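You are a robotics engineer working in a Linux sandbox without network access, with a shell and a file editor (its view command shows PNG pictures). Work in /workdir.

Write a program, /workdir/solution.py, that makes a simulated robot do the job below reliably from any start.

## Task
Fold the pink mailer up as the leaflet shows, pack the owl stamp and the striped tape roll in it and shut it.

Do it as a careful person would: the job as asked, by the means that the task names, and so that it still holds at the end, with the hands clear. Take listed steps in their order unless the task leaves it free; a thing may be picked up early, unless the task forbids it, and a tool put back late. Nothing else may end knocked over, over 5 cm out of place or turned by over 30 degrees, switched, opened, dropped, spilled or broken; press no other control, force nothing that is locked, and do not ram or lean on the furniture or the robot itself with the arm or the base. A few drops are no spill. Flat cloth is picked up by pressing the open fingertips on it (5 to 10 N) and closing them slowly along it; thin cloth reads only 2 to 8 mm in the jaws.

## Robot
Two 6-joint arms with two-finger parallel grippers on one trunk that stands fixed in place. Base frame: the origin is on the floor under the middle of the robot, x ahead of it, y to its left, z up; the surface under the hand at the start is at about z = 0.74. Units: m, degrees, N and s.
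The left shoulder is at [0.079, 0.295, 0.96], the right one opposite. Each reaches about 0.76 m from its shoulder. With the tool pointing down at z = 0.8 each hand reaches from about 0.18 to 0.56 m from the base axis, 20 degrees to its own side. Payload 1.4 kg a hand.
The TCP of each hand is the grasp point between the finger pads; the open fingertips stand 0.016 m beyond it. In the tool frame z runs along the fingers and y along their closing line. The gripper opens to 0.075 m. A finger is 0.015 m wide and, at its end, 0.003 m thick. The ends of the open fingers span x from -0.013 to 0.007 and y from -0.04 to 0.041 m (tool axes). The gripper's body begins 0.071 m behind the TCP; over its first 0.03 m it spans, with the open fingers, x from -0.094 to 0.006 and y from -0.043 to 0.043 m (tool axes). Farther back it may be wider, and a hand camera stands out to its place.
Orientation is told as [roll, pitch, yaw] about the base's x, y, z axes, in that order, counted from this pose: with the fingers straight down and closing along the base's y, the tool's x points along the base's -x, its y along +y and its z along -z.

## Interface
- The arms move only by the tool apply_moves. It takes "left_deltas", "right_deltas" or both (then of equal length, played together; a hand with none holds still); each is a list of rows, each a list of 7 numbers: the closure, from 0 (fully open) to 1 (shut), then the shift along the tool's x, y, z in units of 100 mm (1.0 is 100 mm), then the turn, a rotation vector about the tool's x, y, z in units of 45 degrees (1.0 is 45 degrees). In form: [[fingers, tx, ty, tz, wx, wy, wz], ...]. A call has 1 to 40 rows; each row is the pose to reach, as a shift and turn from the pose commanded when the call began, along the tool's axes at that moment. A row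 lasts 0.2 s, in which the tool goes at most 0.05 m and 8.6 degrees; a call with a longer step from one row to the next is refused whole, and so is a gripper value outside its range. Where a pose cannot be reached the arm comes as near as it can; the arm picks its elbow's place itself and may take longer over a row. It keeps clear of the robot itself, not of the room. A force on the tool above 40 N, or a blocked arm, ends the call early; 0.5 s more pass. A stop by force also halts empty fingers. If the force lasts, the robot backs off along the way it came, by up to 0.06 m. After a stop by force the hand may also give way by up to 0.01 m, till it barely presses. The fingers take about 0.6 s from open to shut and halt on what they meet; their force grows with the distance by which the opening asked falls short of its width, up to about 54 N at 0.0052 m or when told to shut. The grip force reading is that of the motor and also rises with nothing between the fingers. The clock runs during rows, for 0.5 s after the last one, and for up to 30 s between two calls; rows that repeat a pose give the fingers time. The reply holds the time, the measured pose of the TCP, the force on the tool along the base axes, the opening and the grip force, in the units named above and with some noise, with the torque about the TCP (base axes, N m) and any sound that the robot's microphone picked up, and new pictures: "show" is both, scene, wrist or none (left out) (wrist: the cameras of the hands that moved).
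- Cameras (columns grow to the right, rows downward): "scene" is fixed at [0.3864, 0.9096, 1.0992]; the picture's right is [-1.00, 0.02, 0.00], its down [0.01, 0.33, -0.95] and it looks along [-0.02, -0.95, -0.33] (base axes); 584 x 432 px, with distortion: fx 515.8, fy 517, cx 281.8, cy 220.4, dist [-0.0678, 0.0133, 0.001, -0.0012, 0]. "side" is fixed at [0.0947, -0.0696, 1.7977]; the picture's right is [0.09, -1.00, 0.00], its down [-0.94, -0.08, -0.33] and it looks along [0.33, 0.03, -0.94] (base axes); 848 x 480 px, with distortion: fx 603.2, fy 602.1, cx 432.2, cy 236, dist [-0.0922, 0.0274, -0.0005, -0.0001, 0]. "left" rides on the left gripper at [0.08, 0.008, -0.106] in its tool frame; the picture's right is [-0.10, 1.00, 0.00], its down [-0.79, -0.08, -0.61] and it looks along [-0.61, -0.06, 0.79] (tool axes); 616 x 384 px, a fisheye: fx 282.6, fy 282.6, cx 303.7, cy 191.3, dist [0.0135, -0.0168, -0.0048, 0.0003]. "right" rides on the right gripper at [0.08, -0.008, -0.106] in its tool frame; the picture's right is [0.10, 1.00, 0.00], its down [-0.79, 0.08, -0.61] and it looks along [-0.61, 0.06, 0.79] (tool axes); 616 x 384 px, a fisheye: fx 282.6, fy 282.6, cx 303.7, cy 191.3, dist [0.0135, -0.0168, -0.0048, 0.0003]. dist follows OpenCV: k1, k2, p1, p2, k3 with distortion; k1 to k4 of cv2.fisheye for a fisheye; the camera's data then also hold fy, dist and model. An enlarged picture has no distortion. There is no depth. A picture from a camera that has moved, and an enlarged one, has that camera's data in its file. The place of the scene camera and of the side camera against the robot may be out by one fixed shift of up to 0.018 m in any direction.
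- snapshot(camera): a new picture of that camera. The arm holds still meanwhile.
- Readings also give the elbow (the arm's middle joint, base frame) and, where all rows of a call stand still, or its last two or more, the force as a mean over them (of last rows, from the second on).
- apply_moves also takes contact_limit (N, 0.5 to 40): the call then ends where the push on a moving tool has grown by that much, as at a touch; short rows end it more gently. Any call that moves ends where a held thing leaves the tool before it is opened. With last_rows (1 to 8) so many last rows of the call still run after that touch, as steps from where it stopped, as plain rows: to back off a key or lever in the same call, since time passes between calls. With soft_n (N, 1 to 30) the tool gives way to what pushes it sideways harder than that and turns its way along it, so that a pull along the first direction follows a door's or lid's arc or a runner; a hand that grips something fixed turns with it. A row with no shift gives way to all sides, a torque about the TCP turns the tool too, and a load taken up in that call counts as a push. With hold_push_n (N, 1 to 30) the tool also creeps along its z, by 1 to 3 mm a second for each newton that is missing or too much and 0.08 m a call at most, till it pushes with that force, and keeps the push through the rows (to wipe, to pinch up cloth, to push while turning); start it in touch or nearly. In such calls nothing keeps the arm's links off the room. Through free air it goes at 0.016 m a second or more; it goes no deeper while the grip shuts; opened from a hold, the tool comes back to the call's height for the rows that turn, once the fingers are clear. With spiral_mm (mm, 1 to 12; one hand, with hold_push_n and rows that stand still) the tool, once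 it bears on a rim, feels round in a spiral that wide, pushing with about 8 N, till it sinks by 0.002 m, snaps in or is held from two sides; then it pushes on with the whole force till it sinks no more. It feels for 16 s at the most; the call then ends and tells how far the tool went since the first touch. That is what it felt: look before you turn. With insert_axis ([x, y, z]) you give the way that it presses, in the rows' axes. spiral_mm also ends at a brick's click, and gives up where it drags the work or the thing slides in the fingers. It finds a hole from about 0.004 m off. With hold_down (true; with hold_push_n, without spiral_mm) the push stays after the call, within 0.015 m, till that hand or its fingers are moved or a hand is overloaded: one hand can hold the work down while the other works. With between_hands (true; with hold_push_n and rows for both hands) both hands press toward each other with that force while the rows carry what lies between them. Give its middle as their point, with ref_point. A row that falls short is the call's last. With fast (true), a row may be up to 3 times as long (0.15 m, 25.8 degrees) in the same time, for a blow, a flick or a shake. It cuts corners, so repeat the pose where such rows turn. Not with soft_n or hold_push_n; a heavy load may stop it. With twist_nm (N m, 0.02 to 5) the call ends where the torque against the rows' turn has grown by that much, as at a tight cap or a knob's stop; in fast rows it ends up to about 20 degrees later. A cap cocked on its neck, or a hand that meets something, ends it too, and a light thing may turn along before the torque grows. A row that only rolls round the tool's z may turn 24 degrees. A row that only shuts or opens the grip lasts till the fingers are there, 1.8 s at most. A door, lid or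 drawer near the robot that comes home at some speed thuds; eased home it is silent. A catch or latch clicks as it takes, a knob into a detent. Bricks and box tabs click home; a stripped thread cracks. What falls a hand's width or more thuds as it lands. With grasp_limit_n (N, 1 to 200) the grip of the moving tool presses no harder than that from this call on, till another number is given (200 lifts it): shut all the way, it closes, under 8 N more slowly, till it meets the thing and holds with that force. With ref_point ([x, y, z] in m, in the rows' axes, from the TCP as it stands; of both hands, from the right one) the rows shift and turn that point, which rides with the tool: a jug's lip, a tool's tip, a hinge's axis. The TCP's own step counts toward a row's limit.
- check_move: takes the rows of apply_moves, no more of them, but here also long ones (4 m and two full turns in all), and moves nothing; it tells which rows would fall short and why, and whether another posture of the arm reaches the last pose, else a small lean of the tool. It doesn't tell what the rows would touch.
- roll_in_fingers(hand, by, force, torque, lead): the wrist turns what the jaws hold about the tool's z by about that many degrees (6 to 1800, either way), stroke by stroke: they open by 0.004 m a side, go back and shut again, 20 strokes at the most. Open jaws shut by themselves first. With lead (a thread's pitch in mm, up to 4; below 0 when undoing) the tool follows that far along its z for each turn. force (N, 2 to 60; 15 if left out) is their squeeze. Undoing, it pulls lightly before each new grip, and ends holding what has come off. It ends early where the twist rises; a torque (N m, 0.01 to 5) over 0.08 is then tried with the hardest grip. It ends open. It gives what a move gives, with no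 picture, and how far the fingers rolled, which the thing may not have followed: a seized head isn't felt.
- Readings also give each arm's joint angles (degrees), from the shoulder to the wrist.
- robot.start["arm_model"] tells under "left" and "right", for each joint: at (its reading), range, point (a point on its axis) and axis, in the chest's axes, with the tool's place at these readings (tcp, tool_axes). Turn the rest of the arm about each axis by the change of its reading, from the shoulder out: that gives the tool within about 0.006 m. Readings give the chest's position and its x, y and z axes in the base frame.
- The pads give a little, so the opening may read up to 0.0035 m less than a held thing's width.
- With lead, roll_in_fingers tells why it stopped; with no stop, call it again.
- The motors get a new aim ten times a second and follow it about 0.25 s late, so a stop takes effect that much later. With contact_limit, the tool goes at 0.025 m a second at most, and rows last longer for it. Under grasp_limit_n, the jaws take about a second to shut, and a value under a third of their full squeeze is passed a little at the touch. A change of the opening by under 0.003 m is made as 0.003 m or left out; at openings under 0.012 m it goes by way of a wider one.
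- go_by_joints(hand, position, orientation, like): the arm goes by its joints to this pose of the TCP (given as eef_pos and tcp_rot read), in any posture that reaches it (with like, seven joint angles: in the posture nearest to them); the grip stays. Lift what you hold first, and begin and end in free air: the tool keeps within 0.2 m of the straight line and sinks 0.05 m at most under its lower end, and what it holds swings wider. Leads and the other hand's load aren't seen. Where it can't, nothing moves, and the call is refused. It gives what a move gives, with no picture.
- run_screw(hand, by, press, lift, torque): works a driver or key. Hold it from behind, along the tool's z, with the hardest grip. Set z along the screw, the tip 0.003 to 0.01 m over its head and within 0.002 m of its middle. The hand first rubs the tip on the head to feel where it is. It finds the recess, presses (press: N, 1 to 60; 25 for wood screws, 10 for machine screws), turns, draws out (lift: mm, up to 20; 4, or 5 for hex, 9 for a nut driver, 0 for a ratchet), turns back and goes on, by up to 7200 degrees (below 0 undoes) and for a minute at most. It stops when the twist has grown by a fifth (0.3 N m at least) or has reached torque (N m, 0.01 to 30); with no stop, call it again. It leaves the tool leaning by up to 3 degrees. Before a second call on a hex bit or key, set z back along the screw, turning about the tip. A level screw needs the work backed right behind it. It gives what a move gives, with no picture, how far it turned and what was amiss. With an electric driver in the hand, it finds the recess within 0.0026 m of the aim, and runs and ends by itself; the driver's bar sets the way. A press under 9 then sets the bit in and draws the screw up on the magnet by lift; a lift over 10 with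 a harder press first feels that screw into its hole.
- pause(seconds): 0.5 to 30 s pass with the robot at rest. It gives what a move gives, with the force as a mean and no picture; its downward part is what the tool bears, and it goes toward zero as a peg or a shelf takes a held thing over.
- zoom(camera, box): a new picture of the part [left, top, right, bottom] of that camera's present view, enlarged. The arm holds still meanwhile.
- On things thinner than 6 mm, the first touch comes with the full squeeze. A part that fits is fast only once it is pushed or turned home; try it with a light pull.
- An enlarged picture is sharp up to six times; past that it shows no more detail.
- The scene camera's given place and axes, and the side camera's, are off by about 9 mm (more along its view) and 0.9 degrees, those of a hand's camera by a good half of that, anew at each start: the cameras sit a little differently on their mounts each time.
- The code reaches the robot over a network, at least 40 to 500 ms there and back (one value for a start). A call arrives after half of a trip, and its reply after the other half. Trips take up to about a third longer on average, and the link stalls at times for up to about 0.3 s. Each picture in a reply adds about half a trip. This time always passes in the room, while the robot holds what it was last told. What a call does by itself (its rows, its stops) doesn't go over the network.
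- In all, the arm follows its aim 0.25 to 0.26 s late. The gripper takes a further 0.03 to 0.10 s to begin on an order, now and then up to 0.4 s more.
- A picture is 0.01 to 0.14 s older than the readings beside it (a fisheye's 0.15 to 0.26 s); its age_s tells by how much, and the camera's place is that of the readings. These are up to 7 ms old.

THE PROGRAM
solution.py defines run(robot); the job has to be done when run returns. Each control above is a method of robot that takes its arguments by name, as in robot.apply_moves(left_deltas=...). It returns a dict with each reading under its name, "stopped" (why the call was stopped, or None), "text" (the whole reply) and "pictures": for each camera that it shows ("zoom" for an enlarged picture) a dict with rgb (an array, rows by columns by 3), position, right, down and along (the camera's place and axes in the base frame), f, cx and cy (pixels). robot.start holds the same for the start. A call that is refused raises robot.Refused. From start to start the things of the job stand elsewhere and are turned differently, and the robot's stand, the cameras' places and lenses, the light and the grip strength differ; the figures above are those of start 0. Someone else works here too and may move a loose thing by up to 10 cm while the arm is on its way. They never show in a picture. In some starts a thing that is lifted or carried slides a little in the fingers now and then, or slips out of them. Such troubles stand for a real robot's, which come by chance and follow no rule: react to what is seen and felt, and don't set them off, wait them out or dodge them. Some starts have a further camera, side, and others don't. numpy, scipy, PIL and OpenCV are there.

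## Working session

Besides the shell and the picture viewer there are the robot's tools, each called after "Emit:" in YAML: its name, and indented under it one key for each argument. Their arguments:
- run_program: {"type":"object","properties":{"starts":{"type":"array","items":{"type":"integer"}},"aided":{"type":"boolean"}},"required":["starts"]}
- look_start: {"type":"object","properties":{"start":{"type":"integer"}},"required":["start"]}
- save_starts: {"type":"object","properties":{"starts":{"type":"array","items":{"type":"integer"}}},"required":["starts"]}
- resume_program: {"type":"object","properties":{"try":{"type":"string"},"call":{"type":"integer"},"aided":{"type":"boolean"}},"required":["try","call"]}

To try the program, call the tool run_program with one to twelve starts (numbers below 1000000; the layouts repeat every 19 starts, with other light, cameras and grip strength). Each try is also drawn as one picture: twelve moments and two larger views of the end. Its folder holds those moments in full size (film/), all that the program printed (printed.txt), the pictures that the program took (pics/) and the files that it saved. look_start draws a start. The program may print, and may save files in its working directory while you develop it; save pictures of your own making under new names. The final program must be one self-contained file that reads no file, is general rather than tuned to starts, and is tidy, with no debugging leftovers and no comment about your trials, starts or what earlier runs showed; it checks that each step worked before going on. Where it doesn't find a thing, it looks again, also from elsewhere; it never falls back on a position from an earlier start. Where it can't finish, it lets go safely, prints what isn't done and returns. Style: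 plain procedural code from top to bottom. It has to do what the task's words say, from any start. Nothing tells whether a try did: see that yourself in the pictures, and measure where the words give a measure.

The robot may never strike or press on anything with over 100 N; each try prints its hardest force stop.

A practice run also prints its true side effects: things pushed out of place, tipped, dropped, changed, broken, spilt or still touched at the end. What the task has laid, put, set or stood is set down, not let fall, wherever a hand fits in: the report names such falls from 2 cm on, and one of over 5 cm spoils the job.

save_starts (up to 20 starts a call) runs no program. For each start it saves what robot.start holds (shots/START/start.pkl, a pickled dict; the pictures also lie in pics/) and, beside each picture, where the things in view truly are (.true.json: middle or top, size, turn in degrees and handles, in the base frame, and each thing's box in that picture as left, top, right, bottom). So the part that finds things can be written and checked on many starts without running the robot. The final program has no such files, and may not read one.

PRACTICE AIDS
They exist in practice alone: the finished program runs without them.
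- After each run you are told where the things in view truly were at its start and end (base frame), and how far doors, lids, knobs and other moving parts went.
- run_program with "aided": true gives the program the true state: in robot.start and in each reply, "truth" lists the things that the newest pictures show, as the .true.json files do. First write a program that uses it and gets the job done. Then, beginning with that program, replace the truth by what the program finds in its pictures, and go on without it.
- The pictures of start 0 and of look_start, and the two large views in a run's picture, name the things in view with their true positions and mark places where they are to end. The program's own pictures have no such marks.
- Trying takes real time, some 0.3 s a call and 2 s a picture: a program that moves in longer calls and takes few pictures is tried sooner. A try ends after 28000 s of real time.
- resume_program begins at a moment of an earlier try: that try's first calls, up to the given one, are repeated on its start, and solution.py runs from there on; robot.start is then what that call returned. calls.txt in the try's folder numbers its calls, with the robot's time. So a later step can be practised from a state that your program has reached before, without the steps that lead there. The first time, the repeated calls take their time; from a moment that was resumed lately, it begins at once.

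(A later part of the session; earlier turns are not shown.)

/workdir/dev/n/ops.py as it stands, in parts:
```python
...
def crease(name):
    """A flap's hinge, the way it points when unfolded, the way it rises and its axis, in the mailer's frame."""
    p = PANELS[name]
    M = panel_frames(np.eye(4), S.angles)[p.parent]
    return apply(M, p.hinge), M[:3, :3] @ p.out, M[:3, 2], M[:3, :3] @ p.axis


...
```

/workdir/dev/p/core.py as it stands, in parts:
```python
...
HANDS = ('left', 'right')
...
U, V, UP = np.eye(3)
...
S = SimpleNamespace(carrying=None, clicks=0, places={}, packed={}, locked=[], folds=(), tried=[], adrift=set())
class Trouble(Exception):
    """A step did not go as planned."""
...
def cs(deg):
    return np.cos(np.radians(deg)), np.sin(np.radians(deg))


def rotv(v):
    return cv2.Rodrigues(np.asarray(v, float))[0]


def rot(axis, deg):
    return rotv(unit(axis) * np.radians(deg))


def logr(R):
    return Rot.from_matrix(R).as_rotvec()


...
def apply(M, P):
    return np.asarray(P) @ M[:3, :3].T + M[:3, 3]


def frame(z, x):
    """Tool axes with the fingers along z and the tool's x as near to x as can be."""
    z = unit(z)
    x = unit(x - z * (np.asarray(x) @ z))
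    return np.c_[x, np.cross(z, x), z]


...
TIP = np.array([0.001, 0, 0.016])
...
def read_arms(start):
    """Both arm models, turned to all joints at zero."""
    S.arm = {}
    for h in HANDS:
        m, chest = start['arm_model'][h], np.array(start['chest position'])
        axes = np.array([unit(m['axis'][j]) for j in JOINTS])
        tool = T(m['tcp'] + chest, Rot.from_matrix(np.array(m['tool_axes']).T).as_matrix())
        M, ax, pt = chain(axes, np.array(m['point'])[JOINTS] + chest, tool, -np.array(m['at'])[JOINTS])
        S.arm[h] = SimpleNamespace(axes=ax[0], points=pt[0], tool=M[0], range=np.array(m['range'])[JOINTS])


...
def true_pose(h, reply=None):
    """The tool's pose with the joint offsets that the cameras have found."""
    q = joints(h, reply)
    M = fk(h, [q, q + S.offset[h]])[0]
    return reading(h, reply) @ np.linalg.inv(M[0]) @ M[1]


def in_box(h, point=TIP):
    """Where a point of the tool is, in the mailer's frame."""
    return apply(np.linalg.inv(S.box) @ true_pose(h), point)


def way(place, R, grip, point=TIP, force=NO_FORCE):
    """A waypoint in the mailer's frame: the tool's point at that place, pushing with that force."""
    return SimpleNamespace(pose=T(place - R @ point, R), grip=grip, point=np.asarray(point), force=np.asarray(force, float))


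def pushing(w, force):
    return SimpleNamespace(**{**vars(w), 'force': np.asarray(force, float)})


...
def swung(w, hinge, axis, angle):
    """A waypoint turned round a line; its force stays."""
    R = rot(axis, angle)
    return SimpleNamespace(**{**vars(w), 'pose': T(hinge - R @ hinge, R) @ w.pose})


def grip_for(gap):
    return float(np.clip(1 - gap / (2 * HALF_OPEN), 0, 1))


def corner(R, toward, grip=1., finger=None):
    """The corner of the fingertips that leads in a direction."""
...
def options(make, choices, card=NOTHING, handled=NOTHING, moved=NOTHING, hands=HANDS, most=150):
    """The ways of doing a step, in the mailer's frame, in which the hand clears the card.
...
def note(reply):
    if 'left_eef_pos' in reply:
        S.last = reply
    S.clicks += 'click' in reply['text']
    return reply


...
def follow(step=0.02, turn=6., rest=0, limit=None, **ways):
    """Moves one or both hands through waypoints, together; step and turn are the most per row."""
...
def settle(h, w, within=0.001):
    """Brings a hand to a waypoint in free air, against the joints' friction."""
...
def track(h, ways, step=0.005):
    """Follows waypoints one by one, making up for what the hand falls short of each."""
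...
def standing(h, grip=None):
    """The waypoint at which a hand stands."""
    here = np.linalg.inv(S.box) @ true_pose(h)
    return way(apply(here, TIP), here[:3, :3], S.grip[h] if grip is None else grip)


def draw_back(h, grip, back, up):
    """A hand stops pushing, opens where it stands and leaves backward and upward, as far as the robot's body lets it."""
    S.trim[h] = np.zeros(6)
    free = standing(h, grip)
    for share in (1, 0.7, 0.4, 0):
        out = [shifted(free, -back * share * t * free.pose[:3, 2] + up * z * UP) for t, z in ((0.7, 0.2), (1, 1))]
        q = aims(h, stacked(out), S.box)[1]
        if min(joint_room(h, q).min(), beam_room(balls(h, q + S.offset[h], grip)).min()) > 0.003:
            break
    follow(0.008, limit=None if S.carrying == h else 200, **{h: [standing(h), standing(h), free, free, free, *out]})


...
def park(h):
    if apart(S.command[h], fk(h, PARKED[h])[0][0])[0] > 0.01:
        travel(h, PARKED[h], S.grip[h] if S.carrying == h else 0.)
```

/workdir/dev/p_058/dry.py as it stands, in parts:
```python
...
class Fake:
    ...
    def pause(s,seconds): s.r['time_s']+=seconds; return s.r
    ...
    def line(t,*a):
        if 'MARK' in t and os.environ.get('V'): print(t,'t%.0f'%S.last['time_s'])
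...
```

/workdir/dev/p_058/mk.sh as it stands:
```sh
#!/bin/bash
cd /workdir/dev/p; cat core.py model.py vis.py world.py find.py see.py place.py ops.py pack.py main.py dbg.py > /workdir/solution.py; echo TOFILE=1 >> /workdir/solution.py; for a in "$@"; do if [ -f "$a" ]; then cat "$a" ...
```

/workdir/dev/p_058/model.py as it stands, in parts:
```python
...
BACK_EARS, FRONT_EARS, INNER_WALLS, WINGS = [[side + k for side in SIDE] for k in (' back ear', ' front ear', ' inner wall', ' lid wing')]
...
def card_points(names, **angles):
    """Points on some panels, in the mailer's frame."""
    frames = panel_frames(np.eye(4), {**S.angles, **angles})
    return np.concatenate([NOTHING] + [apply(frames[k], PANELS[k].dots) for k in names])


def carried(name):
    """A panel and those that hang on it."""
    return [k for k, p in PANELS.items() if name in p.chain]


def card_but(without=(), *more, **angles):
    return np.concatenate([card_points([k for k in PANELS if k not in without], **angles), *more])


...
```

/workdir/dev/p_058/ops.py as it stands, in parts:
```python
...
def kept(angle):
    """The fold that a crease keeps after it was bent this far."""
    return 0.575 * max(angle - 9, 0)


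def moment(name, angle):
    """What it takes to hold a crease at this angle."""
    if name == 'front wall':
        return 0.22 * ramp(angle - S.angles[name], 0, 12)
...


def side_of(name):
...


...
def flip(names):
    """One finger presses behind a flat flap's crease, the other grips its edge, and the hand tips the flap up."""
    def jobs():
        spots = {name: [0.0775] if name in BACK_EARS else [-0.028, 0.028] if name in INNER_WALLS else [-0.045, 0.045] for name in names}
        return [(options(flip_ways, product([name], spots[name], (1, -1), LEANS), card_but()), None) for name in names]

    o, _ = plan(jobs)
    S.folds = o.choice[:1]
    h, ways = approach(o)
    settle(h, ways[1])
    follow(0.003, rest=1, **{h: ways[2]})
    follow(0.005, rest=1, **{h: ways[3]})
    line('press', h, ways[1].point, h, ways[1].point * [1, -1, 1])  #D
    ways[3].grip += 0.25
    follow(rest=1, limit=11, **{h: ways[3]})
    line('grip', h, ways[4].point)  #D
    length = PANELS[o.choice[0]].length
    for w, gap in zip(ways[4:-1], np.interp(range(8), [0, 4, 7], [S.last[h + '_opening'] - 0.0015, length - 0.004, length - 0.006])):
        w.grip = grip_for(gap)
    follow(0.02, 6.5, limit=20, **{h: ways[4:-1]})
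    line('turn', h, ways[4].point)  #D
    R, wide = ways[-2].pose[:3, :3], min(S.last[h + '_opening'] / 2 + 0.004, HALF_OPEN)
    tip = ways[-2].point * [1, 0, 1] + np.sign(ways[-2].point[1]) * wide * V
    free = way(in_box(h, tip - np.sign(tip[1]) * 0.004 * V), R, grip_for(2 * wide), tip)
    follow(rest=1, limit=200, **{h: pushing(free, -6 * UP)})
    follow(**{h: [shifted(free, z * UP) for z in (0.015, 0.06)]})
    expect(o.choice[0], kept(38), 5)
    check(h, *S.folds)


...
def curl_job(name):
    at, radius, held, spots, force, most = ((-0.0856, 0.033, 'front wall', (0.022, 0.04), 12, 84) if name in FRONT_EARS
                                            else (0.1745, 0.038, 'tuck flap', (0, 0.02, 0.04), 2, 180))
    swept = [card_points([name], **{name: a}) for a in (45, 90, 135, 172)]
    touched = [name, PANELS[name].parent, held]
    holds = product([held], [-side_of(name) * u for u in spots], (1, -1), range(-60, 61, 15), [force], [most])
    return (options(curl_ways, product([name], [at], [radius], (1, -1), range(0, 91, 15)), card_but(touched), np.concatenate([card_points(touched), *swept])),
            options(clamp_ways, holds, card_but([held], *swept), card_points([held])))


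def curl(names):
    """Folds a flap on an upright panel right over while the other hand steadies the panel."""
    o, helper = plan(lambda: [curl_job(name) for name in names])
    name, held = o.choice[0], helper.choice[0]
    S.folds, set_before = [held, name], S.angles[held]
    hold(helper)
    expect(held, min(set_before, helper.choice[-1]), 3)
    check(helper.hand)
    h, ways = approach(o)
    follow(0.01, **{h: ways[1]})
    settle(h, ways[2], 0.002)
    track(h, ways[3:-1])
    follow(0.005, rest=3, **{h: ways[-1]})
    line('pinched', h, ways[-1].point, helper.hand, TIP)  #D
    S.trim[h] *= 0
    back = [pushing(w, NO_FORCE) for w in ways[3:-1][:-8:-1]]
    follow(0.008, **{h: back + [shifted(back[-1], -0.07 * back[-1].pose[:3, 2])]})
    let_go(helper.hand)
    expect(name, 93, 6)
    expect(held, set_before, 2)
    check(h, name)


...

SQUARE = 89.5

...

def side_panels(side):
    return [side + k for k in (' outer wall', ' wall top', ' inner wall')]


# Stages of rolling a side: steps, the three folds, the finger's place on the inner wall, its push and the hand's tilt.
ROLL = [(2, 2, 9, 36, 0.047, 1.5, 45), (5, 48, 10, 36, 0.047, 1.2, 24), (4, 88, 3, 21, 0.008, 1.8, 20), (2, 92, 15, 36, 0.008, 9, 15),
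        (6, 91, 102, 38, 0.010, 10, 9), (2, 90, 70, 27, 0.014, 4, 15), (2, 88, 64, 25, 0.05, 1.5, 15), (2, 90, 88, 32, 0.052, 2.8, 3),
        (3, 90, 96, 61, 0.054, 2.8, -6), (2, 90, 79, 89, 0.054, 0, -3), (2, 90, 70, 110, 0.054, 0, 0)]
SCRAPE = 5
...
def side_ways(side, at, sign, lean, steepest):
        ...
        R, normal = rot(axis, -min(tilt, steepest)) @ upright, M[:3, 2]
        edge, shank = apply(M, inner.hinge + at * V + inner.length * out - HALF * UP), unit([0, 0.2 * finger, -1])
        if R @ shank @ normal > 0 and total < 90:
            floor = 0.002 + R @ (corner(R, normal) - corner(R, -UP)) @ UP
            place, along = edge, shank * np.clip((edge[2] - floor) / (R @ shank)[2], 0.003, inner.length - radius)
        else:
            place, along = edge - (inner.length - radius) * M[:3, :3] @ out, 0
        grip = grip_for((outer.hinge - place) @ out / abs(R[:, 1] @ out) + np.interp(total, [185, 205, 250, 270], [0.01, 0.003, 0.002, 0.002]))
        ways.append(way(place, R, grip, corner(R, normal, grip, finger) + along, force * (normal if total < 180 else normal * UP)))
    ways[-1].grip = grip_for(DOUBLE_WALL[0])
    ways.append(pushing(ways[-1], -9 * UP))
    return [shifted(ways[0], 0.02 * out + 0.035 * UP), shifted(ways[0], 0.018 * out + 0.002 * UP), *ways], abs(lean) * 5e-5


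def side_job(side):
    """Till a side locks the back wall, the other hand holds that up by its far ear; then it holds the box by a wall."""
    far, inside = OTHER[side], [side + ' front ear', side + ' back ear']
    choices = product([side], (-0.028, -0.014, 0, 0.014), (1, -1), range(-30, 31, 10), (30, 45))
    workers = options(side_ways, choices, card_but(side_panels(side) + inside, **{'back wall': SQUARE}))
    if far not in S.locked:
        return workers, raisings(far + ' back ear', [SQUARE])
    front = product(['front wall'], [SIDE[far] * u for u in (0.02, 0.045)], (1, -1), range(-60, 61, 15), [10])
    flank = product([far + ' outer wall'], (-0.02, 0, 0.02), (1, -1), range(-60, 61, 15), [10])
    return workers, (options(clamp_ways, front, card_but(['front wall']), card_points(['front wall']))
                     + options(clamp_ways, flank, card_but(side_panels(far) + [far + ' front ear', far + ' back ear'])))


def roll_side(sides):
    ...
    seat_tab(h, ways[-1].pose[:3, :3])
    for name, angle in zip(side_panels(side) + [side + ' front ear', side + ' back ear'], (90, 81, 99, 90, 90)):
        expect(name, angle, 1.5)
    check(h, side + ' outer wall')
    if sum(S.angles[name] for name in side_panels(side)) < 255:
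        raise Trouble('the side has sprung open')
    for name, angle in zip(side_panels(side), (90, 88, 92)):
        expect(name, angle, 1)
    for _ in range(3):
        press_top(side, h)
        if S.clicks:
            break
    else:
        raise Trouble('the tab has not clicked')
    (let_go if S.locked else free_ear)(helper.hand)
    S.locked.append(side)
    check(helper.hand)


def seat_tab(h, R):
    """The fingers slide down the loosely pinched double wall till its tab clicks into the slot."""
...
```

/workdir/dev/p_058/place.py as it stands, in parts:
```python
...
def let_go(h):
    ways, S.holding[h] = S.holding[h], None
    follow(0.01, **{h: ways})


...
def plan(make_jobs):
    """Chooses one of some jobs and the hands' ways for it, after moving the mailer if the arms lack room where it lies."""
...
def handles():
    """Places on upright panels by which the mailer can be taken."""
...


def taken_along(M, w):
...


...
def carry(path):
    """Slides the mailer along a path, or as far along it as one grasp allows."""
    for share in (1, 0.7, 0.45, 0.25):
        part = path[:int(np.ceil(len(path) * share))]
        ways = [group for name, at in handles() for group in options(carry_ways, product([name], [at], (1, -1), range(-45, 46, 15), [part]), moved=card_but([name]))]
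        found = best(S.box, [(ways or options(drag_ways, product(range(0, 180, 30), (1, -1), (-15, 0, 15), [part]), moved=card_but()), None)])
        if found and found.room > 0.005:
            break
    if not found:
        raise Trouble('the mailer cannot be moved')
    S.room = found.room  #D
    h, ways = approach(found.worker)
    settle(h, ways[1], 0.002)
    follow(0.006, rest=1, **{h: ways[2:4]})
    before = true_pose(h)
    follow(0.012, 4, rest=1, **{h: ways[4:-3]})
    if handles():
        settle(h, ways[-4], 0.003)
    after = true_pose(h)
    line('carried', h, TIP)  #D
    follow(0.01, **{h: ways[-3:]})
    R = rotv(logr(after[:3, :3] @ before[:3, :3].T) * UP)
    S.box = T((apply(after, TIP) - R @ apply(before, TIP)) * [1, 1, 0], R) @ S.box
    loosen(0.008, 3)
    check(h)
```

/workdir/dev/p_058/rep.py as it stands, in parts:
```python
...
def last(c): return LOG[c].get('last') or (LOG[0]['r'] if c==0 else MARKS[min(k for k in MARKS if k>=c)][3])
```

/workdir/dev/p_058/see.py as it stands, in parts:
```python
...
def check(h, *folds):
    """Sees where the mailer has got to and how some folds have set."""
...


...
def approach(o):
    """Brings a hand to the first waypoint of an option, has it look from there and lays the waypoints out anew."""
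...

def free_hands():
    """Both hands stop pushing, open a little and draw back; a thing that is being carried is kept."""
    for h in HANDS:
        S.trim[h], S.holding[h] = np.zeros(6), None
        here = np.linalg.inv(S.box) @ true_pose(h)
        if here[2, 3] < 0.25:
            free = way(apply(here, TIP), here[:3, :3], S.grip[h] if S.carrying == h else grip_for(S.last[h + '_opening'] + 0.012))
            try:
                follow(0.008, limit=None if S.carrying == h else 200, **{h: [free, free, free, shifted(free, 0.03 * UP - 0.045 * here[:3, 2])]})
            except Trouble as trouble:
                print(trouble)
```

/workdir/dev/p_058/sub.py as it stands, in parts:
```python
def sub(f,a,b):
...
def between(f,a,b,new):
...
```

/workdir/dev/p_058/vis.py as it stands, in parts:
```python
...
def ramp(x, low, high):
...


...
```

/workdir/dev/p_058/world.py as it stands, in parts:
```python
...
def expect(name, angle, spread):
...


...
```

```bash
cd /workdir/dev/p; python3 - <<'E'
from sub import *
sub('core.py','''    follow(0.008, limit=None if S.carrying == h else 200, **{h: [standing(h), standing(h), free, free, free, *out]})
''','''    follow(0.005, **{h: standing(h)})
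    follow(0.008, limit=None if S.carrying == h else 200, **{h: [free, free, free, *out]})
''')
between('see.py','def free_hands():',None,'''def free_hands():
    """The working hand lets go and draws back, and then the holding one; a thing that is being carried is kept."""
    for h in sorted(HANDS, key=lambda h: bool(S.holding[h])):
        with suppress(Trouble, S.robot.Refused):
            if S.holding[h]:
                let_go(h)
        with suppress(Trouble, S.robot.Refused):
            if in_box(h)[2] < 0.25:
                draw_back(h, S.grip[h] if S.carrying == h else grip_for(S.last[h + '_opening'] + 0.014), 0.04, 0.035)
''')
# --- carry
between('place.py','''    before = true_pose(h)
''','''    R = rotv(logr(after''','''    before = true_pose(h)
    if handles():
        ways = [taken_along(M, standing(h)) for M in part]
        follow(0.012, 4, rest=1, **{h: ways})
        settle(h, ways[-1], 0.003)
    else:
        follow(0.012, 4, rest=1, **{h: ways[4:-4]})
    after = true_pose(h)
    line('carried', h, TIP)  #D
    draw_back(h, ways[0].grip if not handles() else 0.55, 0, 0.055)
''')
sub('place.py',"    draw_back(h, ways[0].grip if not handles() else 0.55, 0, 0.055)\n","    draw_back(h, 0.55 if handles() else 1., 0, 0.055)\n")
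sub('place.py',"    follow(0.01, **{h: ways})\n","    follow(0.008, 3, **{h: ways})\n")
# --- curl holder
sub('ops.py',"(0.022, 0.04), 12, 84)","(0.022, 0.04), 12, 80.5)")
sub('ops.py',"    expect(held, set_before, 2)\n","    expect(held, min(set_before, helper.choice[-1] + 7.5), 2)\n")
# --- back wall
between('ops.py','SQUARE = 89.5','def side_panels','''SQUARE = 88


def raise_ways(ear, at, sign, lean, fold, end):
    """The hand takes a back ear and turns the back wall up by it, bearing down on the base."""
    hinge, out, up, axis = crease(ear, at)
    along, free, back = rot(axis, fold) @ out, rot(axis, S.angles[ear]) @ out, np.cross(up, U)
    c, s = cs(lean)
    R = frame(-c * along - s * back, sign * back)
    ways = [way(hinge + r * free, R, 0.5) for r in (0.07, 0.056)] + [way(hinge + 0.024 * along, R, grip) for grip in (0.5, 1.)]
    hinge, out, up, axis = crease('back wall', side_of(ear) * 0.065)
    for a in np.linspace(S.angles['back wall'], end, 10)[1:]:
        pose, lever = swung(ways[3], hinge, axis, a - S.angles['back wall']).pose, np.interp(a, [50, 87], [0.06, 0.0264])
        place = hinge - lever * V
        ways.append(way(place, pose[:3, :3], 1., apply(np.linalg.inv(pose), place), -moment('back wall', a) / lever * UP))
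    return ways, abs(fold - 88) * 1.5e-4 + max(0, 87 - end) * 1e-3


def raisings(ear, spots, ends):
    moving = carried('back wall')
    return options(raise_ways, product([ear], spots, (-1, 1), range(12, 61, 8), (100, 88, 76), ends), card_but(moving), moved=card_points(set(moving) - {ear}))


def raise_wall(o):
    """Turns the back wall up and notes the way back down to where it will stay."""
    begin, end = S.angles['back wall'], o.choice[-1]
    h, ways = approach(o)
    settle(h, ways[1], 0.002)
    follow(0.005, rest=1, **{h: ways[2:4]})
    line('clamped', h, TIP)  #D
    S.holding[h] = [pushing(w, w.force * ramp(a, kept(end), end)) for w, a in zip(ways[:2:-1], np.linspace(end, begin, 10)) if a > kept(end) - 4]
    follow(0.008, 3, rest=1, **{h: ways[4:]})
    line('raised %s' % np.round(apply(ways[-1].pose, TIP) * 1000), h, TIP)  #D
    return h, ways[-1]


def hold_wall_up(o):
    """Raises the back wall till it is seen to stand square, for else it or its ears are in the way of the sides."""
    (h, w), (hinge, _, _, axis) = raise_wall(o), crease('back wall')
    expect('back wall', SQUARE, 3)
    expect(o.choice[0], o.choice[4], 4)
    for _ in range(3):
        check(h, 'back wall')
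        if -3.5 < S.angles['back wall'] - SQUARE < 3:
            return
        w = swung(w, hinge, axis, np.clip(SQUARE - S.angles['back wall'], -4, 5))
        follow(0.004, 2, rest=1, **{h: w})
    raise Trouble('the back wall does not stand up')


def free_ear(h):
    S.holding[h] = None
    draw_back(h, 0.5, 0.032, 0.03)


def crease_back_wall(_):
    """Stands the back wall up and lets it spring back half way."""
    o, _ = plan(lambda: [(raisings(ear, [0.076], (87, 72)), None) for ear in BACK_EARS])
    S.folds = ['back wall', o.choice[0]]
    h, _ = raise_wall(o)
    note(S.robot.pause(seconds=30))
    line('waited', h, TIP)  #D
    let_go(h)
    line('down', h, TIP)  #D
    free_ear(h)
    expect('back wall', kept(o.choice[-1]), 5)
    expect(o.choice[0], S.angles[o.choice[0]], 5)
    check(h, *S.folds)


''')
sub('ops.py',"raisings(far + ' back ear', [SQUARE])","raisings(far + ' back ear', (0.086, 0.093), [SQUARE])")
sub('ops.py',"(4, 88, 3, 21, 0.008, 1.8, 20), (2, 92, 15, 36, 0.008, 9, 15),\n        (6, 91, 102, 38, 0.010, 10, 9), (2, 90, 70, 27, 0.014, 4, 15),",
 "(4, 88, 3, 21, 0.012, 1.8, 20), (2, 92, 15, 36, 0.012, 7.5, 15),\n        (6, 91, 102, 38, 0.013, 8.5, 9), (2, 90, 70, 27, 0.016, 4, 15),")
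sub('ops.py',"        ways.append(way(place, R, grip, corner(R, normal, grip, finger) + along, force * (normal if total < 180 else normal * UP)))\n",
"""        push = normal + 0.25 * (radius < 0.02) * M[:3, :3] @ out if total < 180 else normal * UP
        ways.append(way(place, R, grip, corner(R, normal, grip, finger) + along, force * push))
""")
sub('ops.py',"range(-60, 61, 15), [10])\n    flank","range(-60, 61, 15), [10], [SQUARE])\n    flank")
between('ops.py','''    h, ways = approach(o)
    settle(h, ways[1], 0.0015)
    track(h, ways[2:-SCRAPE], 0.004)''','''    for _ in range(3):
        press_top''','''    h, ways = approach(o)
    settle(h, ways[1], 0.0015)
    S.clicks = 0
    track(h, ways[2:-SCRAPE], 0.004)
    S.trim[h] *= 0.3
    for w in ways[-SCRAPE:-1]:
        follow(0.004, 3, rest=1, **{h: w})
        line('scrape %s g%.1f' % (np.round(apply(w.pose, w.point) * 1000), S.last[h + '_grasp_force']), h, w.point)  #D
    seat_tab(h, ways[-1].pose[:3, :3])
    for name, angle in zip(side_panels(side) + [side + ' front ear', side + ' back ear'], (90, 81, 99, 90, 90)):
        expect(name, angle, 1.5)
    check(h, *[side + ' outer wall'] * (not S.clicks))
    if not S.clicks and S.angles[side + ' outer wall'] < 75:
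        raise Trouble('the side has sprung open')
    for name, angle in zip(side_panels(side), (90, 88, 92)):
        expect(name, angle, 1)
''')
sub('ops.py',"""    S.locked.append(side)
""","""    S.locked.append(side)
    for name in ('front wall', 'back wall'):
        expect(name, SQUARE, 1.5)
""")
sub('main.py',"""    for h in HANDS:
        park(h)
""" + "\x00","") if False else None
s=open('main.py').read()
assert s.endswith("    for h in HANDS:\n        park(h)\n")
open('main.py','w').write(s[:-len("        park(h)\n")]+"        with suppress(Trouble, robot.Refused):\n            park(h)\n")
E
grep -n "o.choice\[3\]\|choice\[4\]" ops.py; cat dry.py; export OMP_NUM_THREADS=1 OPENBLAS_NUM_THREADS=1; ./mk.sh TROUBLES=4; (V=1 python3 dry.py 0 > /tmp/d0.txt 2>&1 & V=1 python3 dry.py 7 > /tmp/d7.txt 2>&1; wait); for i in 0 7; do grep -h "raise_ways\|side_ways\|Trying\|END\|crash\|Error" /tmp/d$i.txt | cut -c1-160; done
```

```text
225:    expect(o.choice[0], o.choice[4], 4)
# dry run of the built solution.py on a perfect kinematic robot: checks planning only.  dry.py start...
import sys,pickle,json,glob,time,os
import numpy as np
from scipy.spatial.transform import Rotation as Rot
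from types import SimpleNamespace
src=open('/workdir/solution.py').read(); rooms=pickle.load(open('/workdir/dev/p/rooms.pkl','rb')); os.chdir('/tmp')
class Refused(Exception): pass
class Fake:
    Refused=Refused
    def __init__(s,n):
        s.start=pickle.load(open('/workdir/shots/%d/start.pkl'%n,'rb'))
        s.r={k:v for k,v in s.start.items() if k not in('pictures','truth')}; s.r['text']=''; s.r['stopped']=None
    def apply_moves(s,**k):
        s.r=dict(s.r); n=0
        for h in G['HANDS']:
            if h+'_deltas' in k:
                R=np.array(k[h+'_deltas']); n=len(R); assert n<=40 and R[:,0].min()>=0 and R[:,0].max()<=1,R[:,0]
                M=[np.eye(4)]+[G['T'](r[1:4]/10,G['rotv'](np.radians(r[4:]*45))) for r in R]
                for a,b in zip(M,M[1:]):
                    d=G['apart'](a,b); assert d[0]<=0.05 and d[1]<=8.6,d
                P=S.command[h]@M[-1]; q=G['ik'](h,P)[0]
                s.r[h+'_eef_pos']=P[:3,3]; s.r[h+'_tcp_rot']=Rot.from_matrix(P[:3,:3]*[-1,1,-1]).as_euler('xyz',degrees=True)
                s.r[h+'_joint angles']=np.insert(q,2,0); s.r[h+'_opening']=0.075*(1-R[-1,0])
        s.r['text']='click'; s.r['time_s']+=0.2*n+0.6; return s.r
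    def pause(s,seconds): s.r['time_s']+=seconds; return s.r
for n in map(int,sys.argv[1:]):
    G={}; exec(src,G); G['TOFILE']=0; S=G['S']; D=G['D']; room=rooms[n]; t0=time.time(); print('=== start',n)
    def survey():
        S.box=G['flat_pose'](*room['box']); S.edge=pickle.load(open('/workdir/dev/p/edges.pkl','rb'))[n]; S.places.update({k:v for k,v in room.items() if k!='box'}); G['furnish']()
    def overview():
        for h in G['HANDS']: G['park'](h)
    def find_item(views,name,middle,span): S.places.setdefault(name,np.array(middle,float)); return True
    def line(t,*a):
        if 'MARK' in t and os.environ.get('V'): print(t,'t%.0f'%S.last['time_s'])
    def note(r):
        S.last=r; S.clicks+=1; return r
    def go_line(o,old=G['go_line']):
        if os.environ.get('V'): old(o)
        elif o.make.__name__ not in('press_ways','clamp_ways'): print(' %s:%s%.0f/%.0f'%(o.make.__name__[:3],o.hand[0],min(o.room,getattr(S,'room',1))*1000,o.cost*1000),end='')
    G.update(survey=survey,overview=overview,find_tray=lambda v:None,find_item=find_item,look=lambda *a,**k:True,take_in=lambda *a,**k:True,picture=lambda *a,**k:None,dump=lambda:None,line=line,retrim=lambda *a:0.,holds=lambda *a:True,note=note,go_line=go_line)
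    G['run'](Fake(n)); print('sim %.0f real %.0f'%(S.last['time_s'],time.time()-t0),flush=True)
  go left room 20/20 cost 0 [-15 56 87 67 68 30] raise_ways left back ear 0.076 -1 36 88 87
  go right room 22/22 cost 2 [47 44 84 36 103 68] raise_ways right back ear 0.093 -1 28 76 88
  go left room 40/22 cost 5 [-20 58 75 50 49 -45] side_ways left -0.014 -1 -30 30
  go right room 29/24 cost 5 [31 54 86 4 66 19] side_ways right -0.014 1 30 30
END cpu85 ['shut the lid'] troubles 0
  go left room 20/20 cost 0 [-15 56 87 67 68 30] raise_ways left back ear 0.076 -1 36 88 87
  go right room 22/22 cost 2 [47 44 84 36 103 68] raise_ways right back ear 0.093 -1 28 76 88
  go left room 41/22 cost 5 [-20 58 75 50 49 -45] side_ways left -0.014 -1 -30 30
  go right room 20/20 cost 5 [34 39 121 -19 79 36] side_ways right -0.014 1 30 30
END cpu79 ['shut the lid'] troubles 0
```

Emit:
run_program:
  starts: [57,58,60,61,63,64,68,69,71,72,73,74]
  aided: true

```text
start 57: the program ran to its end; ended at 1426 s after 722 calls; force stops 0; side effects: mailer right back ear is still touched; picture: runs/059_start57/film.png
truly, at the start (base frame, m): pink mailer middle [0.367, 0.229, 0.741], turned -63.0 degrees; owl stamp middle [0.421, -0.137, 0.753], turned -7.0 degrees; pink mailer inside top [0.37, 0.231, 0.743], turned -63.0 degrees; striped tape roll middle [0.438, -0.057, 0.753], turned 168.0 degrees; pink mailer front wall middle [0.293, 0.192, 0.741], turned to 0.0 degrees (shut 90.0, open 0.0); pink mailer left front ear middle [0.246, 0.289, 0.741], turned to -0.0 degrees (shut 90.0, open 0.0); pink mailer right front ear middle [0.343, 0.097, 0.741], turned to -0.0 degrees (shut 90.0, open 0.0); pink mailer left outer wall middle [0.313, 0.336, 0.741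], turned to -0.0 degrees (shut 90.0, open 0.0); pink mailer back wall middle [0.441, 0.267, 0.741], turned to -0.0 degrees (shut 90.0, open 0.0); pink mailer right outer wall middle [0.421, 0.122, 0.741], turned to -0.0 degrees (shut 90.0, open 0.0); pink mailer left wall top middle [0.297, 0.368, 0.741], turned to -0.0 degrees (shut 90.0, open 0.0); pink mailer left back ear middle [0.391, 0.362, 0.741], turned to 0.0 degrees (shut 90.0, open 0.0); pink mailer right wall top middle [0.437, 0.091, 0.741], turned to -0.0 degrees (shut 90.0, open 0.0); pink mailer right back ear middle [0.488, 0.17, 0.741], turned to 0.0 degrees (shut 90.0, open 0.0); pink mailer left inner wall middle [0.282, 0.398, 0.741], turned to -0.0 degrees (shut 90.0, open 0.0); pink mailer right inner wall middle [0.452, 0.061, 0.741], turned to -0.0 degrees (shut 90.0, open 0.0)
truly, at the end (base frame, m): pink mailer middle [0.474, 0.271, 0.741], turned -92.0 degrees; owl stamp middle [0.421, -0.137, 0.753], turned -7.0 degrees; pink mailer inside top [0.478, 0.271, 0.743], turned -92.0 degrees; striped tape roll middle [0.438, -0.057, 0.753], turned 168.0 degrees; pink mailer right back ear middle [0.501, 0.18, 0.772], turned to 75.4 degrees (shut 90.0, open 0.0); pink mailer right front ear middle [0.442, 0.189, 0.772], turned to 92.6 degrees (shut 90.0, open 0.0); pink mailer right outer wall middle [0.47, 0.151, 0.742], turned to 0.1 degrees (shut 90.0, open 0.0); pink mailer left wall top middle [0.477, 0.356, 0.804], turned to 94.3 degrees (shut 90.0, open 0.0); pink mailer right wall top middle [0.469, 0.116, 0.742], turned to -0.3 degrees (shut 90.0, open 0.0); pink mailer right lid wing middle [0.526, 0.169, 0.854], turned to -0.7 degrees (shut 90.0, open 0.0); pink mailer left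 lid wing middle [0.533, 0.369, 0.854], turned to -0.1 degrees (shut 90.0, open 0.0); pink mailer left front ear middle [0.448, 0.357, 0.772], turned to 89.4 degrees (shut 90.0, open 0.0); pink mailer left inner wall middle [0.477, 0.353, 0.773], turned to 85.0 degrees (shut 90.0, open 0.0); pink mailer left outer wall middle [0.478, 0.36, 0.773], turned to 89.6 degrees (shut 90.0, open 0.0); pink mailer right inner wall middle [0.467, 0.084, 0.75], turned to 15.7 degrees (shut 90.0, open 0.0); pink mailer left back ear middle [0.507, 0.355, 0.772], turned to 89.4 degrees (shut 90.0, open 0.0)
truly, parts that move: pink mailer front wall turns from 90 (shut) to 0 (open) degrees: 0 at the start, 0 to 147.7 on the way, 89.1 at the end; pink mailer left front ear turns from 90 (shut) to 0 (open) degrees: -0 at the start, -31.1 to 172 on the way, 89.4 at the end; pink mailer right front ear turns from 90 (shut) to 0 (open) degrees: -0 at the start, -31.1 to 172 on the way, 92.6 at the end; pink mailer left outer wall turns from 90 (shut) to 0 (open) degrees: -0 at the start, -0.1 to 90.4 on the way, 89.6 at the end; pink mailer back wall turns from 90 (shut) to 0 (open) degrees: -0 at the start, -0.2 to 88.6 on the way, 88.3 at the end; pink mailer right outer wall turns from 90 (shut) to 0 (open) degrees: -0 at the start, -0.2 to 0.8 on the way, 0.1 at the end; pink mailer left wall top turns from 90 (shut) to 0 (open) degrees: -0 at the start, -0.8 to 99.3 on the way, 94.3 at the end; pink mailer left back ear turns from 90 (shut) to 0 (open) degrees: 0 at the start, 0 to 167 on the way, 89.4 at the end
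Trying again to lock the sides: a pose is out of reach
Trying again to lock the sides: the tab has not clicked
Trying again to lock the sides: the tab has not clicked
Trying again to lock the sides: the tab has not clicked
Trying again to lock the sides: the tab has not clicked
END cpu126 ['fold the front ears in'] troubles 5

start 58: the program ran to its end; ended at 1229 s after 661 calls; force stops 0; side effects: craft tape is still touched; mailer front is still touched; mailer lid is still touched; picture: runs/059_start58/film.png
truly, at the start (base frame, m): pink mailer middle [0.333, 0.11, 0.741], turned -109.0 degrees; owl stamp middle [0.411, -0.25, 0.753], turned -45.0 degrees; pink mailer inside top [0.336, 0.109, 0.743], turned -109.0 degrees; striped tape roll middle [0.474, -0.198, 0.753], turned 130.0 degrees; order tray middle [0.442, -0.225, 0.744], turned -50.0 degrees; pink mailer right inner wall middle [0.271, -0.068, 0.741], turned to -0.0 degrees (shut 90.0, open 0.0); pink mailer front wall middle [0.254, 0.137, 0.741], turned to 0.0 degrees (shut 90.0, open 0.0); pink mailer right wall top middle [0.282, -0.036, 0.741], turned to -0.0 degrees (shut 90.0, open 0.0); pink mailer right front ear middle [0.22, 0.035, 0.741], turned to -0.0 degrees (shut 90.0, open 0.0); pink mailer right back ear middle [0.375, -0.018, 0.741], turned to 0.0 degrees (shut 90.0, open 0.0); pink mailer right outer wall middle [0.293, -0.003, 0.741], turned to -0.0 degrees (shut 90.0, open 0.0); pink mailer right lid wing middle [0.455, -0.038, 0.741], turned to 0.0 degrees (shut 90.0, open 0.0); pink mailer back wall middle [0.411, 0.083, 0.741], turned to -0.0 degrees (shut 90.0, open 0.0); pink mailer left front ear middle [0.291, 0.238, 0.741], turned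 to -0.0 degrees (shut 90.0, open 0.0); pink mailer left outer wall middle [0.372, 0.224, 0.741], turned to -0.0 degrees (shut 90.0, open 0.0); pink mailer left back ear middle [0.445, 0.185, 0.741], turned to 0.0 degrees (shut 90.0, open 0.0)
truly, at the end (base frame, m): pink mailer middle [0.301, -0.374, 1.133], turned -156.0 degrees; owl stamp middle [0.262, -0.357, 1.131], turned -61.0 degrees; pink mailer inside top [0.302, -0.376, 1.137], turned -156.0 degrees; striped tape roll middle [0.326, -0.352, 1.135], turned 168.0 degrees; pink mailer back wall middle [0.321, -0.401, 1.189], turned to 80.9 degrees (shut 90.0, open 0.0); pink mailer left inner wall middle [0.371, -0.324, 1.151], turned to 101.2 degrees (shut 90.0, open 0.0); pink mailer front wall middle [0.275, -0.316, 1.131], turned to 81.0 degrees (shut 90.0, open 0.0); pink mailer left outer wall middle [0.378, -0.322, 1.148], turned to 89.6 degrees (shut 90.0, open 0.0); pink mailer left back ear middle [0.388, -0.349, 1.167], turned to 89.7 degrees (shut 90.0, open 0.0); pink mailer left front ear middle [0.361, -0.297, 1.133], turned to 89.7 degrees (shut 90.0, open 0.0); pink mailer left wall top middle [0.372, -0.307, 1.176], turned to 78.0 degrees (shut 90.0, open 0.0); pink mailer right inner wall middle [0.224, -0.389, 1.173], turned to 101.3 degrees (shut 90.0, open 0.0); pink mailer right outer wall middle [0.217, -0.393, 1.173], turned to 89.6 degrees (shut 90.0, open 0.0); pink mailer right wall top middle [0.217, -0.375, 1.199], turned to 77.8 degrees (shut 90.0, open 0.0); pink mailer lid middle [0.321, -0.374, 1.266], turned to -7.9 degrees (shut 90.0, open 0.0); pink mailer left lid wing middle [0.412, -0.334, 1.252], turned to 0.1 degrees (shut 90.0, open 0.0)
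truly, parts that move: pink mailer right inner wall turns from 90 (shut) to 0 (open) degrees: -0 at the start, -0.4 to 110.3 on the way, 101.3 at the end; pink mailer front wall turns from 90 (shut) to 0 (open) degrees: 0 at the start, 0 to 145.1 on the way, 81 at the end; pink mailer right wall top turns from 90 (shut) to 0 (open) degrees: -0 at the start, -0.6 to 99.1 on the way, 77.8 at the end; pink mailer right front ear turns from 90 (shut) to 0 (open) degrees: -0 at the start, -24.2 to 172 on the way, 89.4 at the end; pink mailer right back ear turns from 90 (shut) to 0 (open) degrees: 0 at the start, 0 to 171.6 on the way, 89.4 at the end; pink mailer right outer wall turns from 90 (shut) to 0 (open) degrees: -0 at the start, -0.2 to 90.4 on the way, 89.6 at the end; pink mailer right lid wing turns from 90 (shut) to 0 (open) degrees: 0 at the start, 0 to 0.2 on the way, 0.1 at the end; pink mailer back wall turns from 90 (shut) to 0 (open) degrees: -0 at the start, -0.2 to 89.4 on the way, 80.9 at the end
Trying again to lock the sides: the right hand is held up
Trying again to lock the sides: the right hand is held up
Trying again to pack the stamp and the tape: the mailer is not to be seen
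Stopped: the mailer is not to be seen. Still to do: pack the stamp and the tape, fold the lid wings, fold the tuck flap, shut the lid.
END cpu125 ['pack the stamp and the'] troubles 3

start 60: the program ran to its end; ended at 1318 s after 763 calls; force stops 0; side effects: mailer right roll is still touched; mailer right inner is still touched; mailer left side is still touched; mailer left inner is still touched; picture: runs/059_start60/film.png
truly, at the start (base frame, m): pink mailer middle [0.279, 0.13, 0.741], turned -88.0 degrees; owl stamp middle [0.398, -0.224, 0.753], turned 142.0 degrees; pink mailer inside top [0.283, 0.13, 0.743], turned -88.0 degrees; striped tape roll middle [0.342, -0.283, 0.753], turned -43.0 degrees; pink mailer back wall middle [0.362, 0.132, 0.741], turned to -0.0 degrees (shut 90.0, open 0.0); order tray middle [0.37, -0.253, 0.744], turned 137.0 degrees; pink mailer right back ear middle [0.364, 0.025, 0.741], turned to 0.0 degrees (shut 90.0, open 0.0); pink mailer right outer wall middle [0.283, 0.01, 0.741], turned to -0.0 degrees (shut 90.0, open 0.0); pink mailer front wall middle [0.196, 0.127, 0.741], turned to 0.0 degrees (shut 90.0, open 0.0); pink mailer right wall top middle [0.284, -0.025, 0.741], turned to -0.0 degrees (shut 90.0, open 0.0); pink mailer lid middle [0.443, 0.135, 0.741], turned to -0.0 degrees (shut 90.0, open 0.0); pink mailer right front ear middle [0.201, 0.019, 0.741], turned to -0.0 degrees (shut 90.0, open 0.0); pink mailer right lid wing middle [0.446, 0.035, 0.741], turned to 0.0 degrees (shut 90.0, open 0.0); pink mailer left back ear middle [0.356, 0.24, 0.741], turned to 0.0 degrees (shut 90.0, open 0.0); pink mailer right inner wall middle [0.285, -0.059, 0.741], turned to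 -0.0 degrees (shut 90.0, open 0.0); pink mailer left outer wall middle [0.274, 0.25, 0.741], turned to -0.0 degrees (shut 90.0, open 0.0)
truly, at the end (base frame, m): pink mailer middle [0.486, 0.143, 0.779], turned -64.0 degrees; owl stamp middle [0.398, -0.224, 0.753], turned 142.0 degrees; pink mailer inside top [0.489, 0.146, 0.781], turned -64.0 degrees; striped tape roll middle [0.342, -0.283, 0.753], turned -43.0 degrees; pink mailer right wall top middle [0.524, 0.051, 0.874], turned to 3.7 degrees (shut 90.0, open 0.0); pink mailer left wall top middle [0.434, 0.23, 0.807], turned to 93.4 degrees (shut 90.0, open 0.0); pink mailer left outer wall middle [0.44, 0.225, 0.777], turned to 90.4 degrees (shut 90.0, open 0.0); pink mailer left inner wall middle [0.443, 0.22, 0.779], turned to 87.1 degrees (shut 90.0, open 0.0); pink mailer left front ear middle [0.416, 0.208, 0.773], turned to 90.0 degrees (shut 90.0, open 0.0); pink mailer right inner wall middle [0.517, 0.055, 0.907], turned to 24.7 degrees (shut 90.0, open 0.0); pink mailer right outer wall middle [0.523, 0.061, 0.841], turned to 54.6 degrees (shut 90.0, open 0.0); pink mailer left back ear middle [0.468, 0.237, 0.781], turned to 90.0 degrees (shut 90.0, open 0.0); pink mailer right front ear middle [0.487, 0.066, 0.834], turned to 89.5 degrees (shut 90.0, open 0.0); pink mailer right back ear middle [0.539, 0.095, 0.841], turned to 90.1 degrees (shut 90.0, open 0.0); pink mailer right lid wing middle [0.547, 0.117, 0.926], turned to -1.5 degrees (shut 90.0, open 0.0); pink mailer left lid wing middle [0.463, 0.284, 0.855], turned to 0.1 degrees (shut 90.0, open 0.0)
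truly, parts that move: pink mailer back wall turns from 90 (shut) to 0 (open) degrees: -0 at the start, -0.1 to 88.3 on the way, 87.8 at the end; pink mailer right back ear turns from 90 (shut) to 0 (open) degrees: 0 at the start, 0 to 169.9 on the way, 90.1 at the end; pink mailer right outer wall turns from 90 (shut) to 0 (open) degrees: -0 at the start, -0.2 to 90.4 on the way, 54.6 at the end; pink mailer front wall turns from 90 (shut) to 0 (open) degrees: 0 at the start, 0 to 148.4 on the way, 89.5 at the end; pink mailer right wall top turns from 90 (shut) to 0 (open) degrees: -0 at the start, -0.4 to 18.9 on the way, 3.7 at the end; pink mailer lid turns from 90 (shut) to 0 (open) degrees: -0 at the start, -0.2 to 0.2 on the way, -0 at the end; pink mailer right front ear turns from 90 (shut) to 0 (open) degrees: -0 at the start, -34.1 to 172 on the way, 89.5 at the end; pink mailer right lid wing turns from 90 (shut) to 0 (open) degrees: 0 at the start, -2.3 to 0.2 on the way, -1.5 at the end
Trying again to lock the sides: the right hand is held up
Trying again to lock the sides: the right hand is held up
Trying again to lock the sides: the right hand is held up
Trying again to lock the sides: the right hand is held up
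Trying again to lock the sides: the mailer is not where it was
END cpu164 ['lock the sides'] troubles 5

start 61: the program ran to its end; ended at 1357 s after 766 calls; force stops 0; side effects: mailer front is still touched; picture: runs/059_start61/film.png
truly, at the start (base frame, m): pink mailer middle [0.31, 0.173, 0.741], turned -79.0 degrees; owl stamp middle [0.464, -0.177, 0.753], turned -169.0 degrees; pink mailer inside top [0.314, 0.174, 0.743], turned -79.0 degrees; striped tape roll middle [0.473, -0.258, 0.753], turned 6.0 degrees; pink mailer back wall middle [0.391, 0.189, 0.741], turned to -0.0 degrees (shut 90.0, open 0.0); pink mailer right inner wall middle [0.346, -0.012, 0.741], turned to -0.0 degrees (shut 90.0, open 0.0); pink mailer left back ear middle [0.369, 0.294, 0.741], turned to 0.0 degrees (shut 90.0, open 0.0); pink mailer left outer wall middle [0.287, 0.291, 0.741], turned to -0.0 degrees (shut 90.0, open 0.0); pink mailer front wall middle [0.229, 0.157, 0.741], turned to 0.0 degrees (shut 90.0, open 0.0); pink mailer right wall top middle [0.34, 0.021, 0.741], turned to -0.0 degrees (shut 90.0, open 0.0); pink mailer right back ear middle [0.411, 0.083, 0.741], turned to 0.0 degrees (shut 90.0, open 0.0); pink mailer lid middle [0.471, 0.205, 0.741], turned to -0.0 degrees (shut 90.0, open 0.0); pink mailer right outer wall middle [0.333, 0.055, 0.741], turned to -0.0 degrees (shut 90.0, open 0.0); pink mailer left wall top middle [0.28, 0.325, 0.741], turned to -0.0 degrees (shut 90.0, open 0.0); pink mailer left front ear middle [0.209, 0.263, 0.741], turned to -0.0 degrees (shut 90.0, open 0.0); pink mailer left lid wing middle [0.452, 0.303, 0.741], turned to 0.0 degrees (shut 90.0, open 0.0)
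truly, at the end (base frame, m): pink mailer middle [0.423, 0.148, 0.742], turned -98.0 degrees; owl stamp middle [0.464, -0.177, 0.753], turned -169.0 degrees; pink mailer inside top [0.427, 0.148, 0.743], turned -98.0 degrees; striped tape roll middle [0.473, -0.258, 0.753], turned 6.0 degrees; pink mailer right front ear middle [0.382, 0.068, 0.772], turned to 89.4 degrees (shut 90.0, open 0.0); pink mailer front wall middle [0.371, 0.155, 0.773], turned to 88.9 degrees (shut 90.0, open 0.0); pink mailer right wall top middle [0.411, 0.064, 0.805], turned to 92.4 degrees (shut 90.0, open 0.0); pink mailer right inner wall middle [0.411, 0.067, 0.774], turned to 86.9 degrees (shut 90.0, open 0.0); pink mailer left wall top middle [0.434, 0.233, 0.805], turned to 94.2 degrees (shut 90.0, open 0.0); pink mailer right outer wall middle [0.41, 0.06, 0.773], turned to 89.6 degrees (shut 90.0, open 0.0); pink mailer left lid wing middle [0.488, 0.24, 0.855], turned to 0.1 degrees (shut 90.0, open 0.0); pink mailer right back ear middle [0.44, 0.06, 0.772], turned to 89.4 degrees (shut 90.0, open 0.0); pink mailer left inner wall middle [0.434, 0.229, 0.774], turned to 85.2 degrees (shut 90.0, open 0.0); pink mailer left outer wall middle [0.435, 0.236, 0.773], turned to 89.6 degrees (shut 90.0, open 0.0); pink mailer left back ear middle [0.463, 0.228, 0.772], turned to 89.4 degrees (shut 90.0, open 0.0); pink mailer lid middle [0.475, 0.141, 0.855], turned to -1.4 degrees (shut 90.0, open 0.0)
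truly, parts that move: pink mailer back wall turns from 90 (shut) to 0 (open) degrees: -0 at the start, -0.1 to 89.7 on the way, 89.7 at the end; pink mailer right inner wall turns from 90 (shut) to 0 (open) degrees: -0 at the start, -0.1 to 105.3 on the way, 86.9 at the end; pink mailer left back ear turns from 90 (shut) to 0 (open) degrees: 0 at the start, 0 to 163.8 on the way, 89.4 at the end; pink mailer left outer wall turns from 90 (shut) to 0 (open) degrees: -0 at the start, -0.2 to 90.5 on the way, 89.6 at the end; pink mailer front wall turns from 90 (shut) to 0 (open) degrees: 0 at the start, 0 to 154.4 on the way, 88.9 at the end; pink mailer right wall top turns from 90 (shut) to 0 (open) degrees: -0 at the start, -0.8 to 99 on the way, 92.4 at the end; pink mailer right back ear turns from 90 (shut) to 0 (open) degrees: 0 at the start, 0 to 171.5 on the way, 89.4 at the end; pink mailer lid turns from 90 (shut) to 0 (open) degrees: -0 at the start, -1.5 to 0.9 on the way, -1.4 at the end
Trying again to lock the sides: a pose is out of reach
Trying again to lock the sides: the tab has not clicked
Trying again to lock the sides: the tab has not clicked
Trying again to lock the sides: the left hand is held up
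Trying again to lock the sides: the tab has not clicked
END cpu122 ['lock the sides'] troubles 5

start 63: the program ran to its end; ended at 1503 s after 693 calls; force stops 1, the hardest at 40 N; side effects: mailer right back ear is still touched; picture: runs/059_start63/film.png
truly, at the start (base frame, m): pink mailer middle [0.419, 0.116, 0.741], turned -105.0 degrees; owl stamp middle [0.411, -0.171, 0.753], turned 165.0 degrees; pink mailer inside top [0.423, 0.115, 0.743], turned -105.0 degrees; striped tape roll middle [0.383, -0.248, 0.753], turned -20.0 degrees; pink mailer front wall middle [0.339, 0.137, 0.741], turned to 0.0 degrees (shut 90.0, open 0.0); pink mailer left front ear middle [0.367, 0.241, 0.741], turned to -0.0 degrees (shut 90.0, open 0.0); pink mailer left outer wall middle [0.449, 0.232, 0.741], turned to -0.0 degrees (shut 90.0, open 0.0); pink mailer right front ear middle [0.313, 0.033, 0.741], turned to -0.0 degrees (shut 90.0, open 0.0); pink mailer left wall top middle [0.458, 0.266, 0.741], turned to -0.0 degrees (shut 90.0, open 0.0); pink mailer back wall middle [0.499, 0.095, 0.741], turned to -0.0 degrees (shut 90.0, open 0.0); pink mailer right outer wall middle [0.389, 0.0, 0.741], turned to -0.0 degrees (shut 90.0, open 0.0); pink mailer left back ear middle [0.525, 0.199, 0.741], turned to 0.0 degrees (shut 90.0, open 0.0); pink mailer left inner wall middle [0.467, 0.299, 0.741], turned to -0.0 degrees (shut 90.0, open 0.0); pink mailer right wall top middle [0.38, -0.034, 0.741], turned to -0.0 degrees (shut 90.0, open 0.0); pink mailer right inner wall middle [0.371, -0.067, 0.741], turned to -0.0 degrees (shut 90.0, open 0.0); pink mailer right back ear middle [0.471, -0.009, 0.741], turned to 0.0 degrees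 (shut 90.0, open 0.0)
truly, at the end (base frame, m): pink mailer middle [0.45, 0.137, 0.742], turned -101.0 degrees; owl stamp middle [0.411, -0.171, 0.753], turned 165.0 degrees; pink mailer inside top [0.454, 0.136, 0.743], turned -101.0 degrees; striped tape roll middle [0.383, -0.248, 0.753], turned -20.0 degrees; pink mailer right back ear middle [0.463, 0.042, 0.772], turned to 73.9 degrees (shut 90.0, open 0.0); pink mailer right front ear middle [0.405, 0.061, 0.772], turned to 93.8 degrees (shut 90.0, open 0.0); pink mailer right outer wall middle [0.427, 0.019, 0.742], turned to 0.5 degrees (shut 90.0, open 0.0); pink mailer left wall top middle [0.466, 0.221, 0.804], turned to 94.7 degrees (shut 90.0, open 0.0); pink mailer right lid wing middle [0.485, 0.029, 0.854], turned to -0.3 degrees (shut 90.0, open 0.0); pink mailer right wall top middle [0.421, -0.015, 0.742], turned to -0.2 degrees (shut 90.0, open 0.0); pink mailer left lid wing middle [0.522, 0.225, 0.854], turned to 0.1 degrees (shut 90.0, open 0.0); pink mailer left front ear middle [0.437, 0.226, 0.772], turned to 89.4 degrees (shut 90.0, open 0.0); pink mailer left inner wall middle [0.465, 0.217, 0.773], turned to 84.6 degrees (shut 90.0, open 0.0); pink mailer left outer wall middle [0.466, 0.224, 0.773], turned to 89.6 degrees (shut 90.0, open 0.0); pink mailer right inner wall middle [0.415, -0.047, 0.752], turned to 18.2 degrees (shut 90.0, open 0.0); pink mailer back wall middle [0.501, 0.127, 0.773], turned to 88.3 degrees (shut 90.0, open 0.0)
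truly, parts that move: pink mailer front wall turns from 90 (shut) to 0 (open) degrees: 0 at the start, 0 to 146.9 on the way, 89.2 at the end; pink mailer left front ear turns from 90 (shut) to 0 (open) degrees: -0 at the start, -27.9 to 172 on the way, 89.4 at the end; pink mailer left outer wall turns from 90 (shut) to 0 (open) degrees: -0 at the start, -0.2 to 90.5 on the way, 89.6 at the end; pink mailer right front ear turns from 90 (shut) to 0 (open) degrees: -0 at the start, -27.9 to 172 on the way, 93.8 at the end; pink mailer left wall top turns from 90 (shut) to 0 (open) degrees: -0 at the start, -1.1 to 99.3 on the way, 94.7 at the end; pink mailer back wall turns from 90 (shut) to 0 (open) degrees: -0 at the start, -0.1 to 88.7 on the way, 88.3 at the end; pink mailer right outer wall turns from 90 (shut) to 0 (open) degrees: -0 at the start, -0.2 to 0.7 on the way, 0.5 at the end; pink mailer left back ear turns from 90 (shut) to 0 (open) degrees: 0 at the start, 0 to 171.3 on the way, 89.5 at the end
Trying again to lift the front and side flaps: a move was cut short: stopped in row 1 (right hand): the force on the tool passed its limit at 40 N (the readings are from after the stop); the commanded pose is now the measured one
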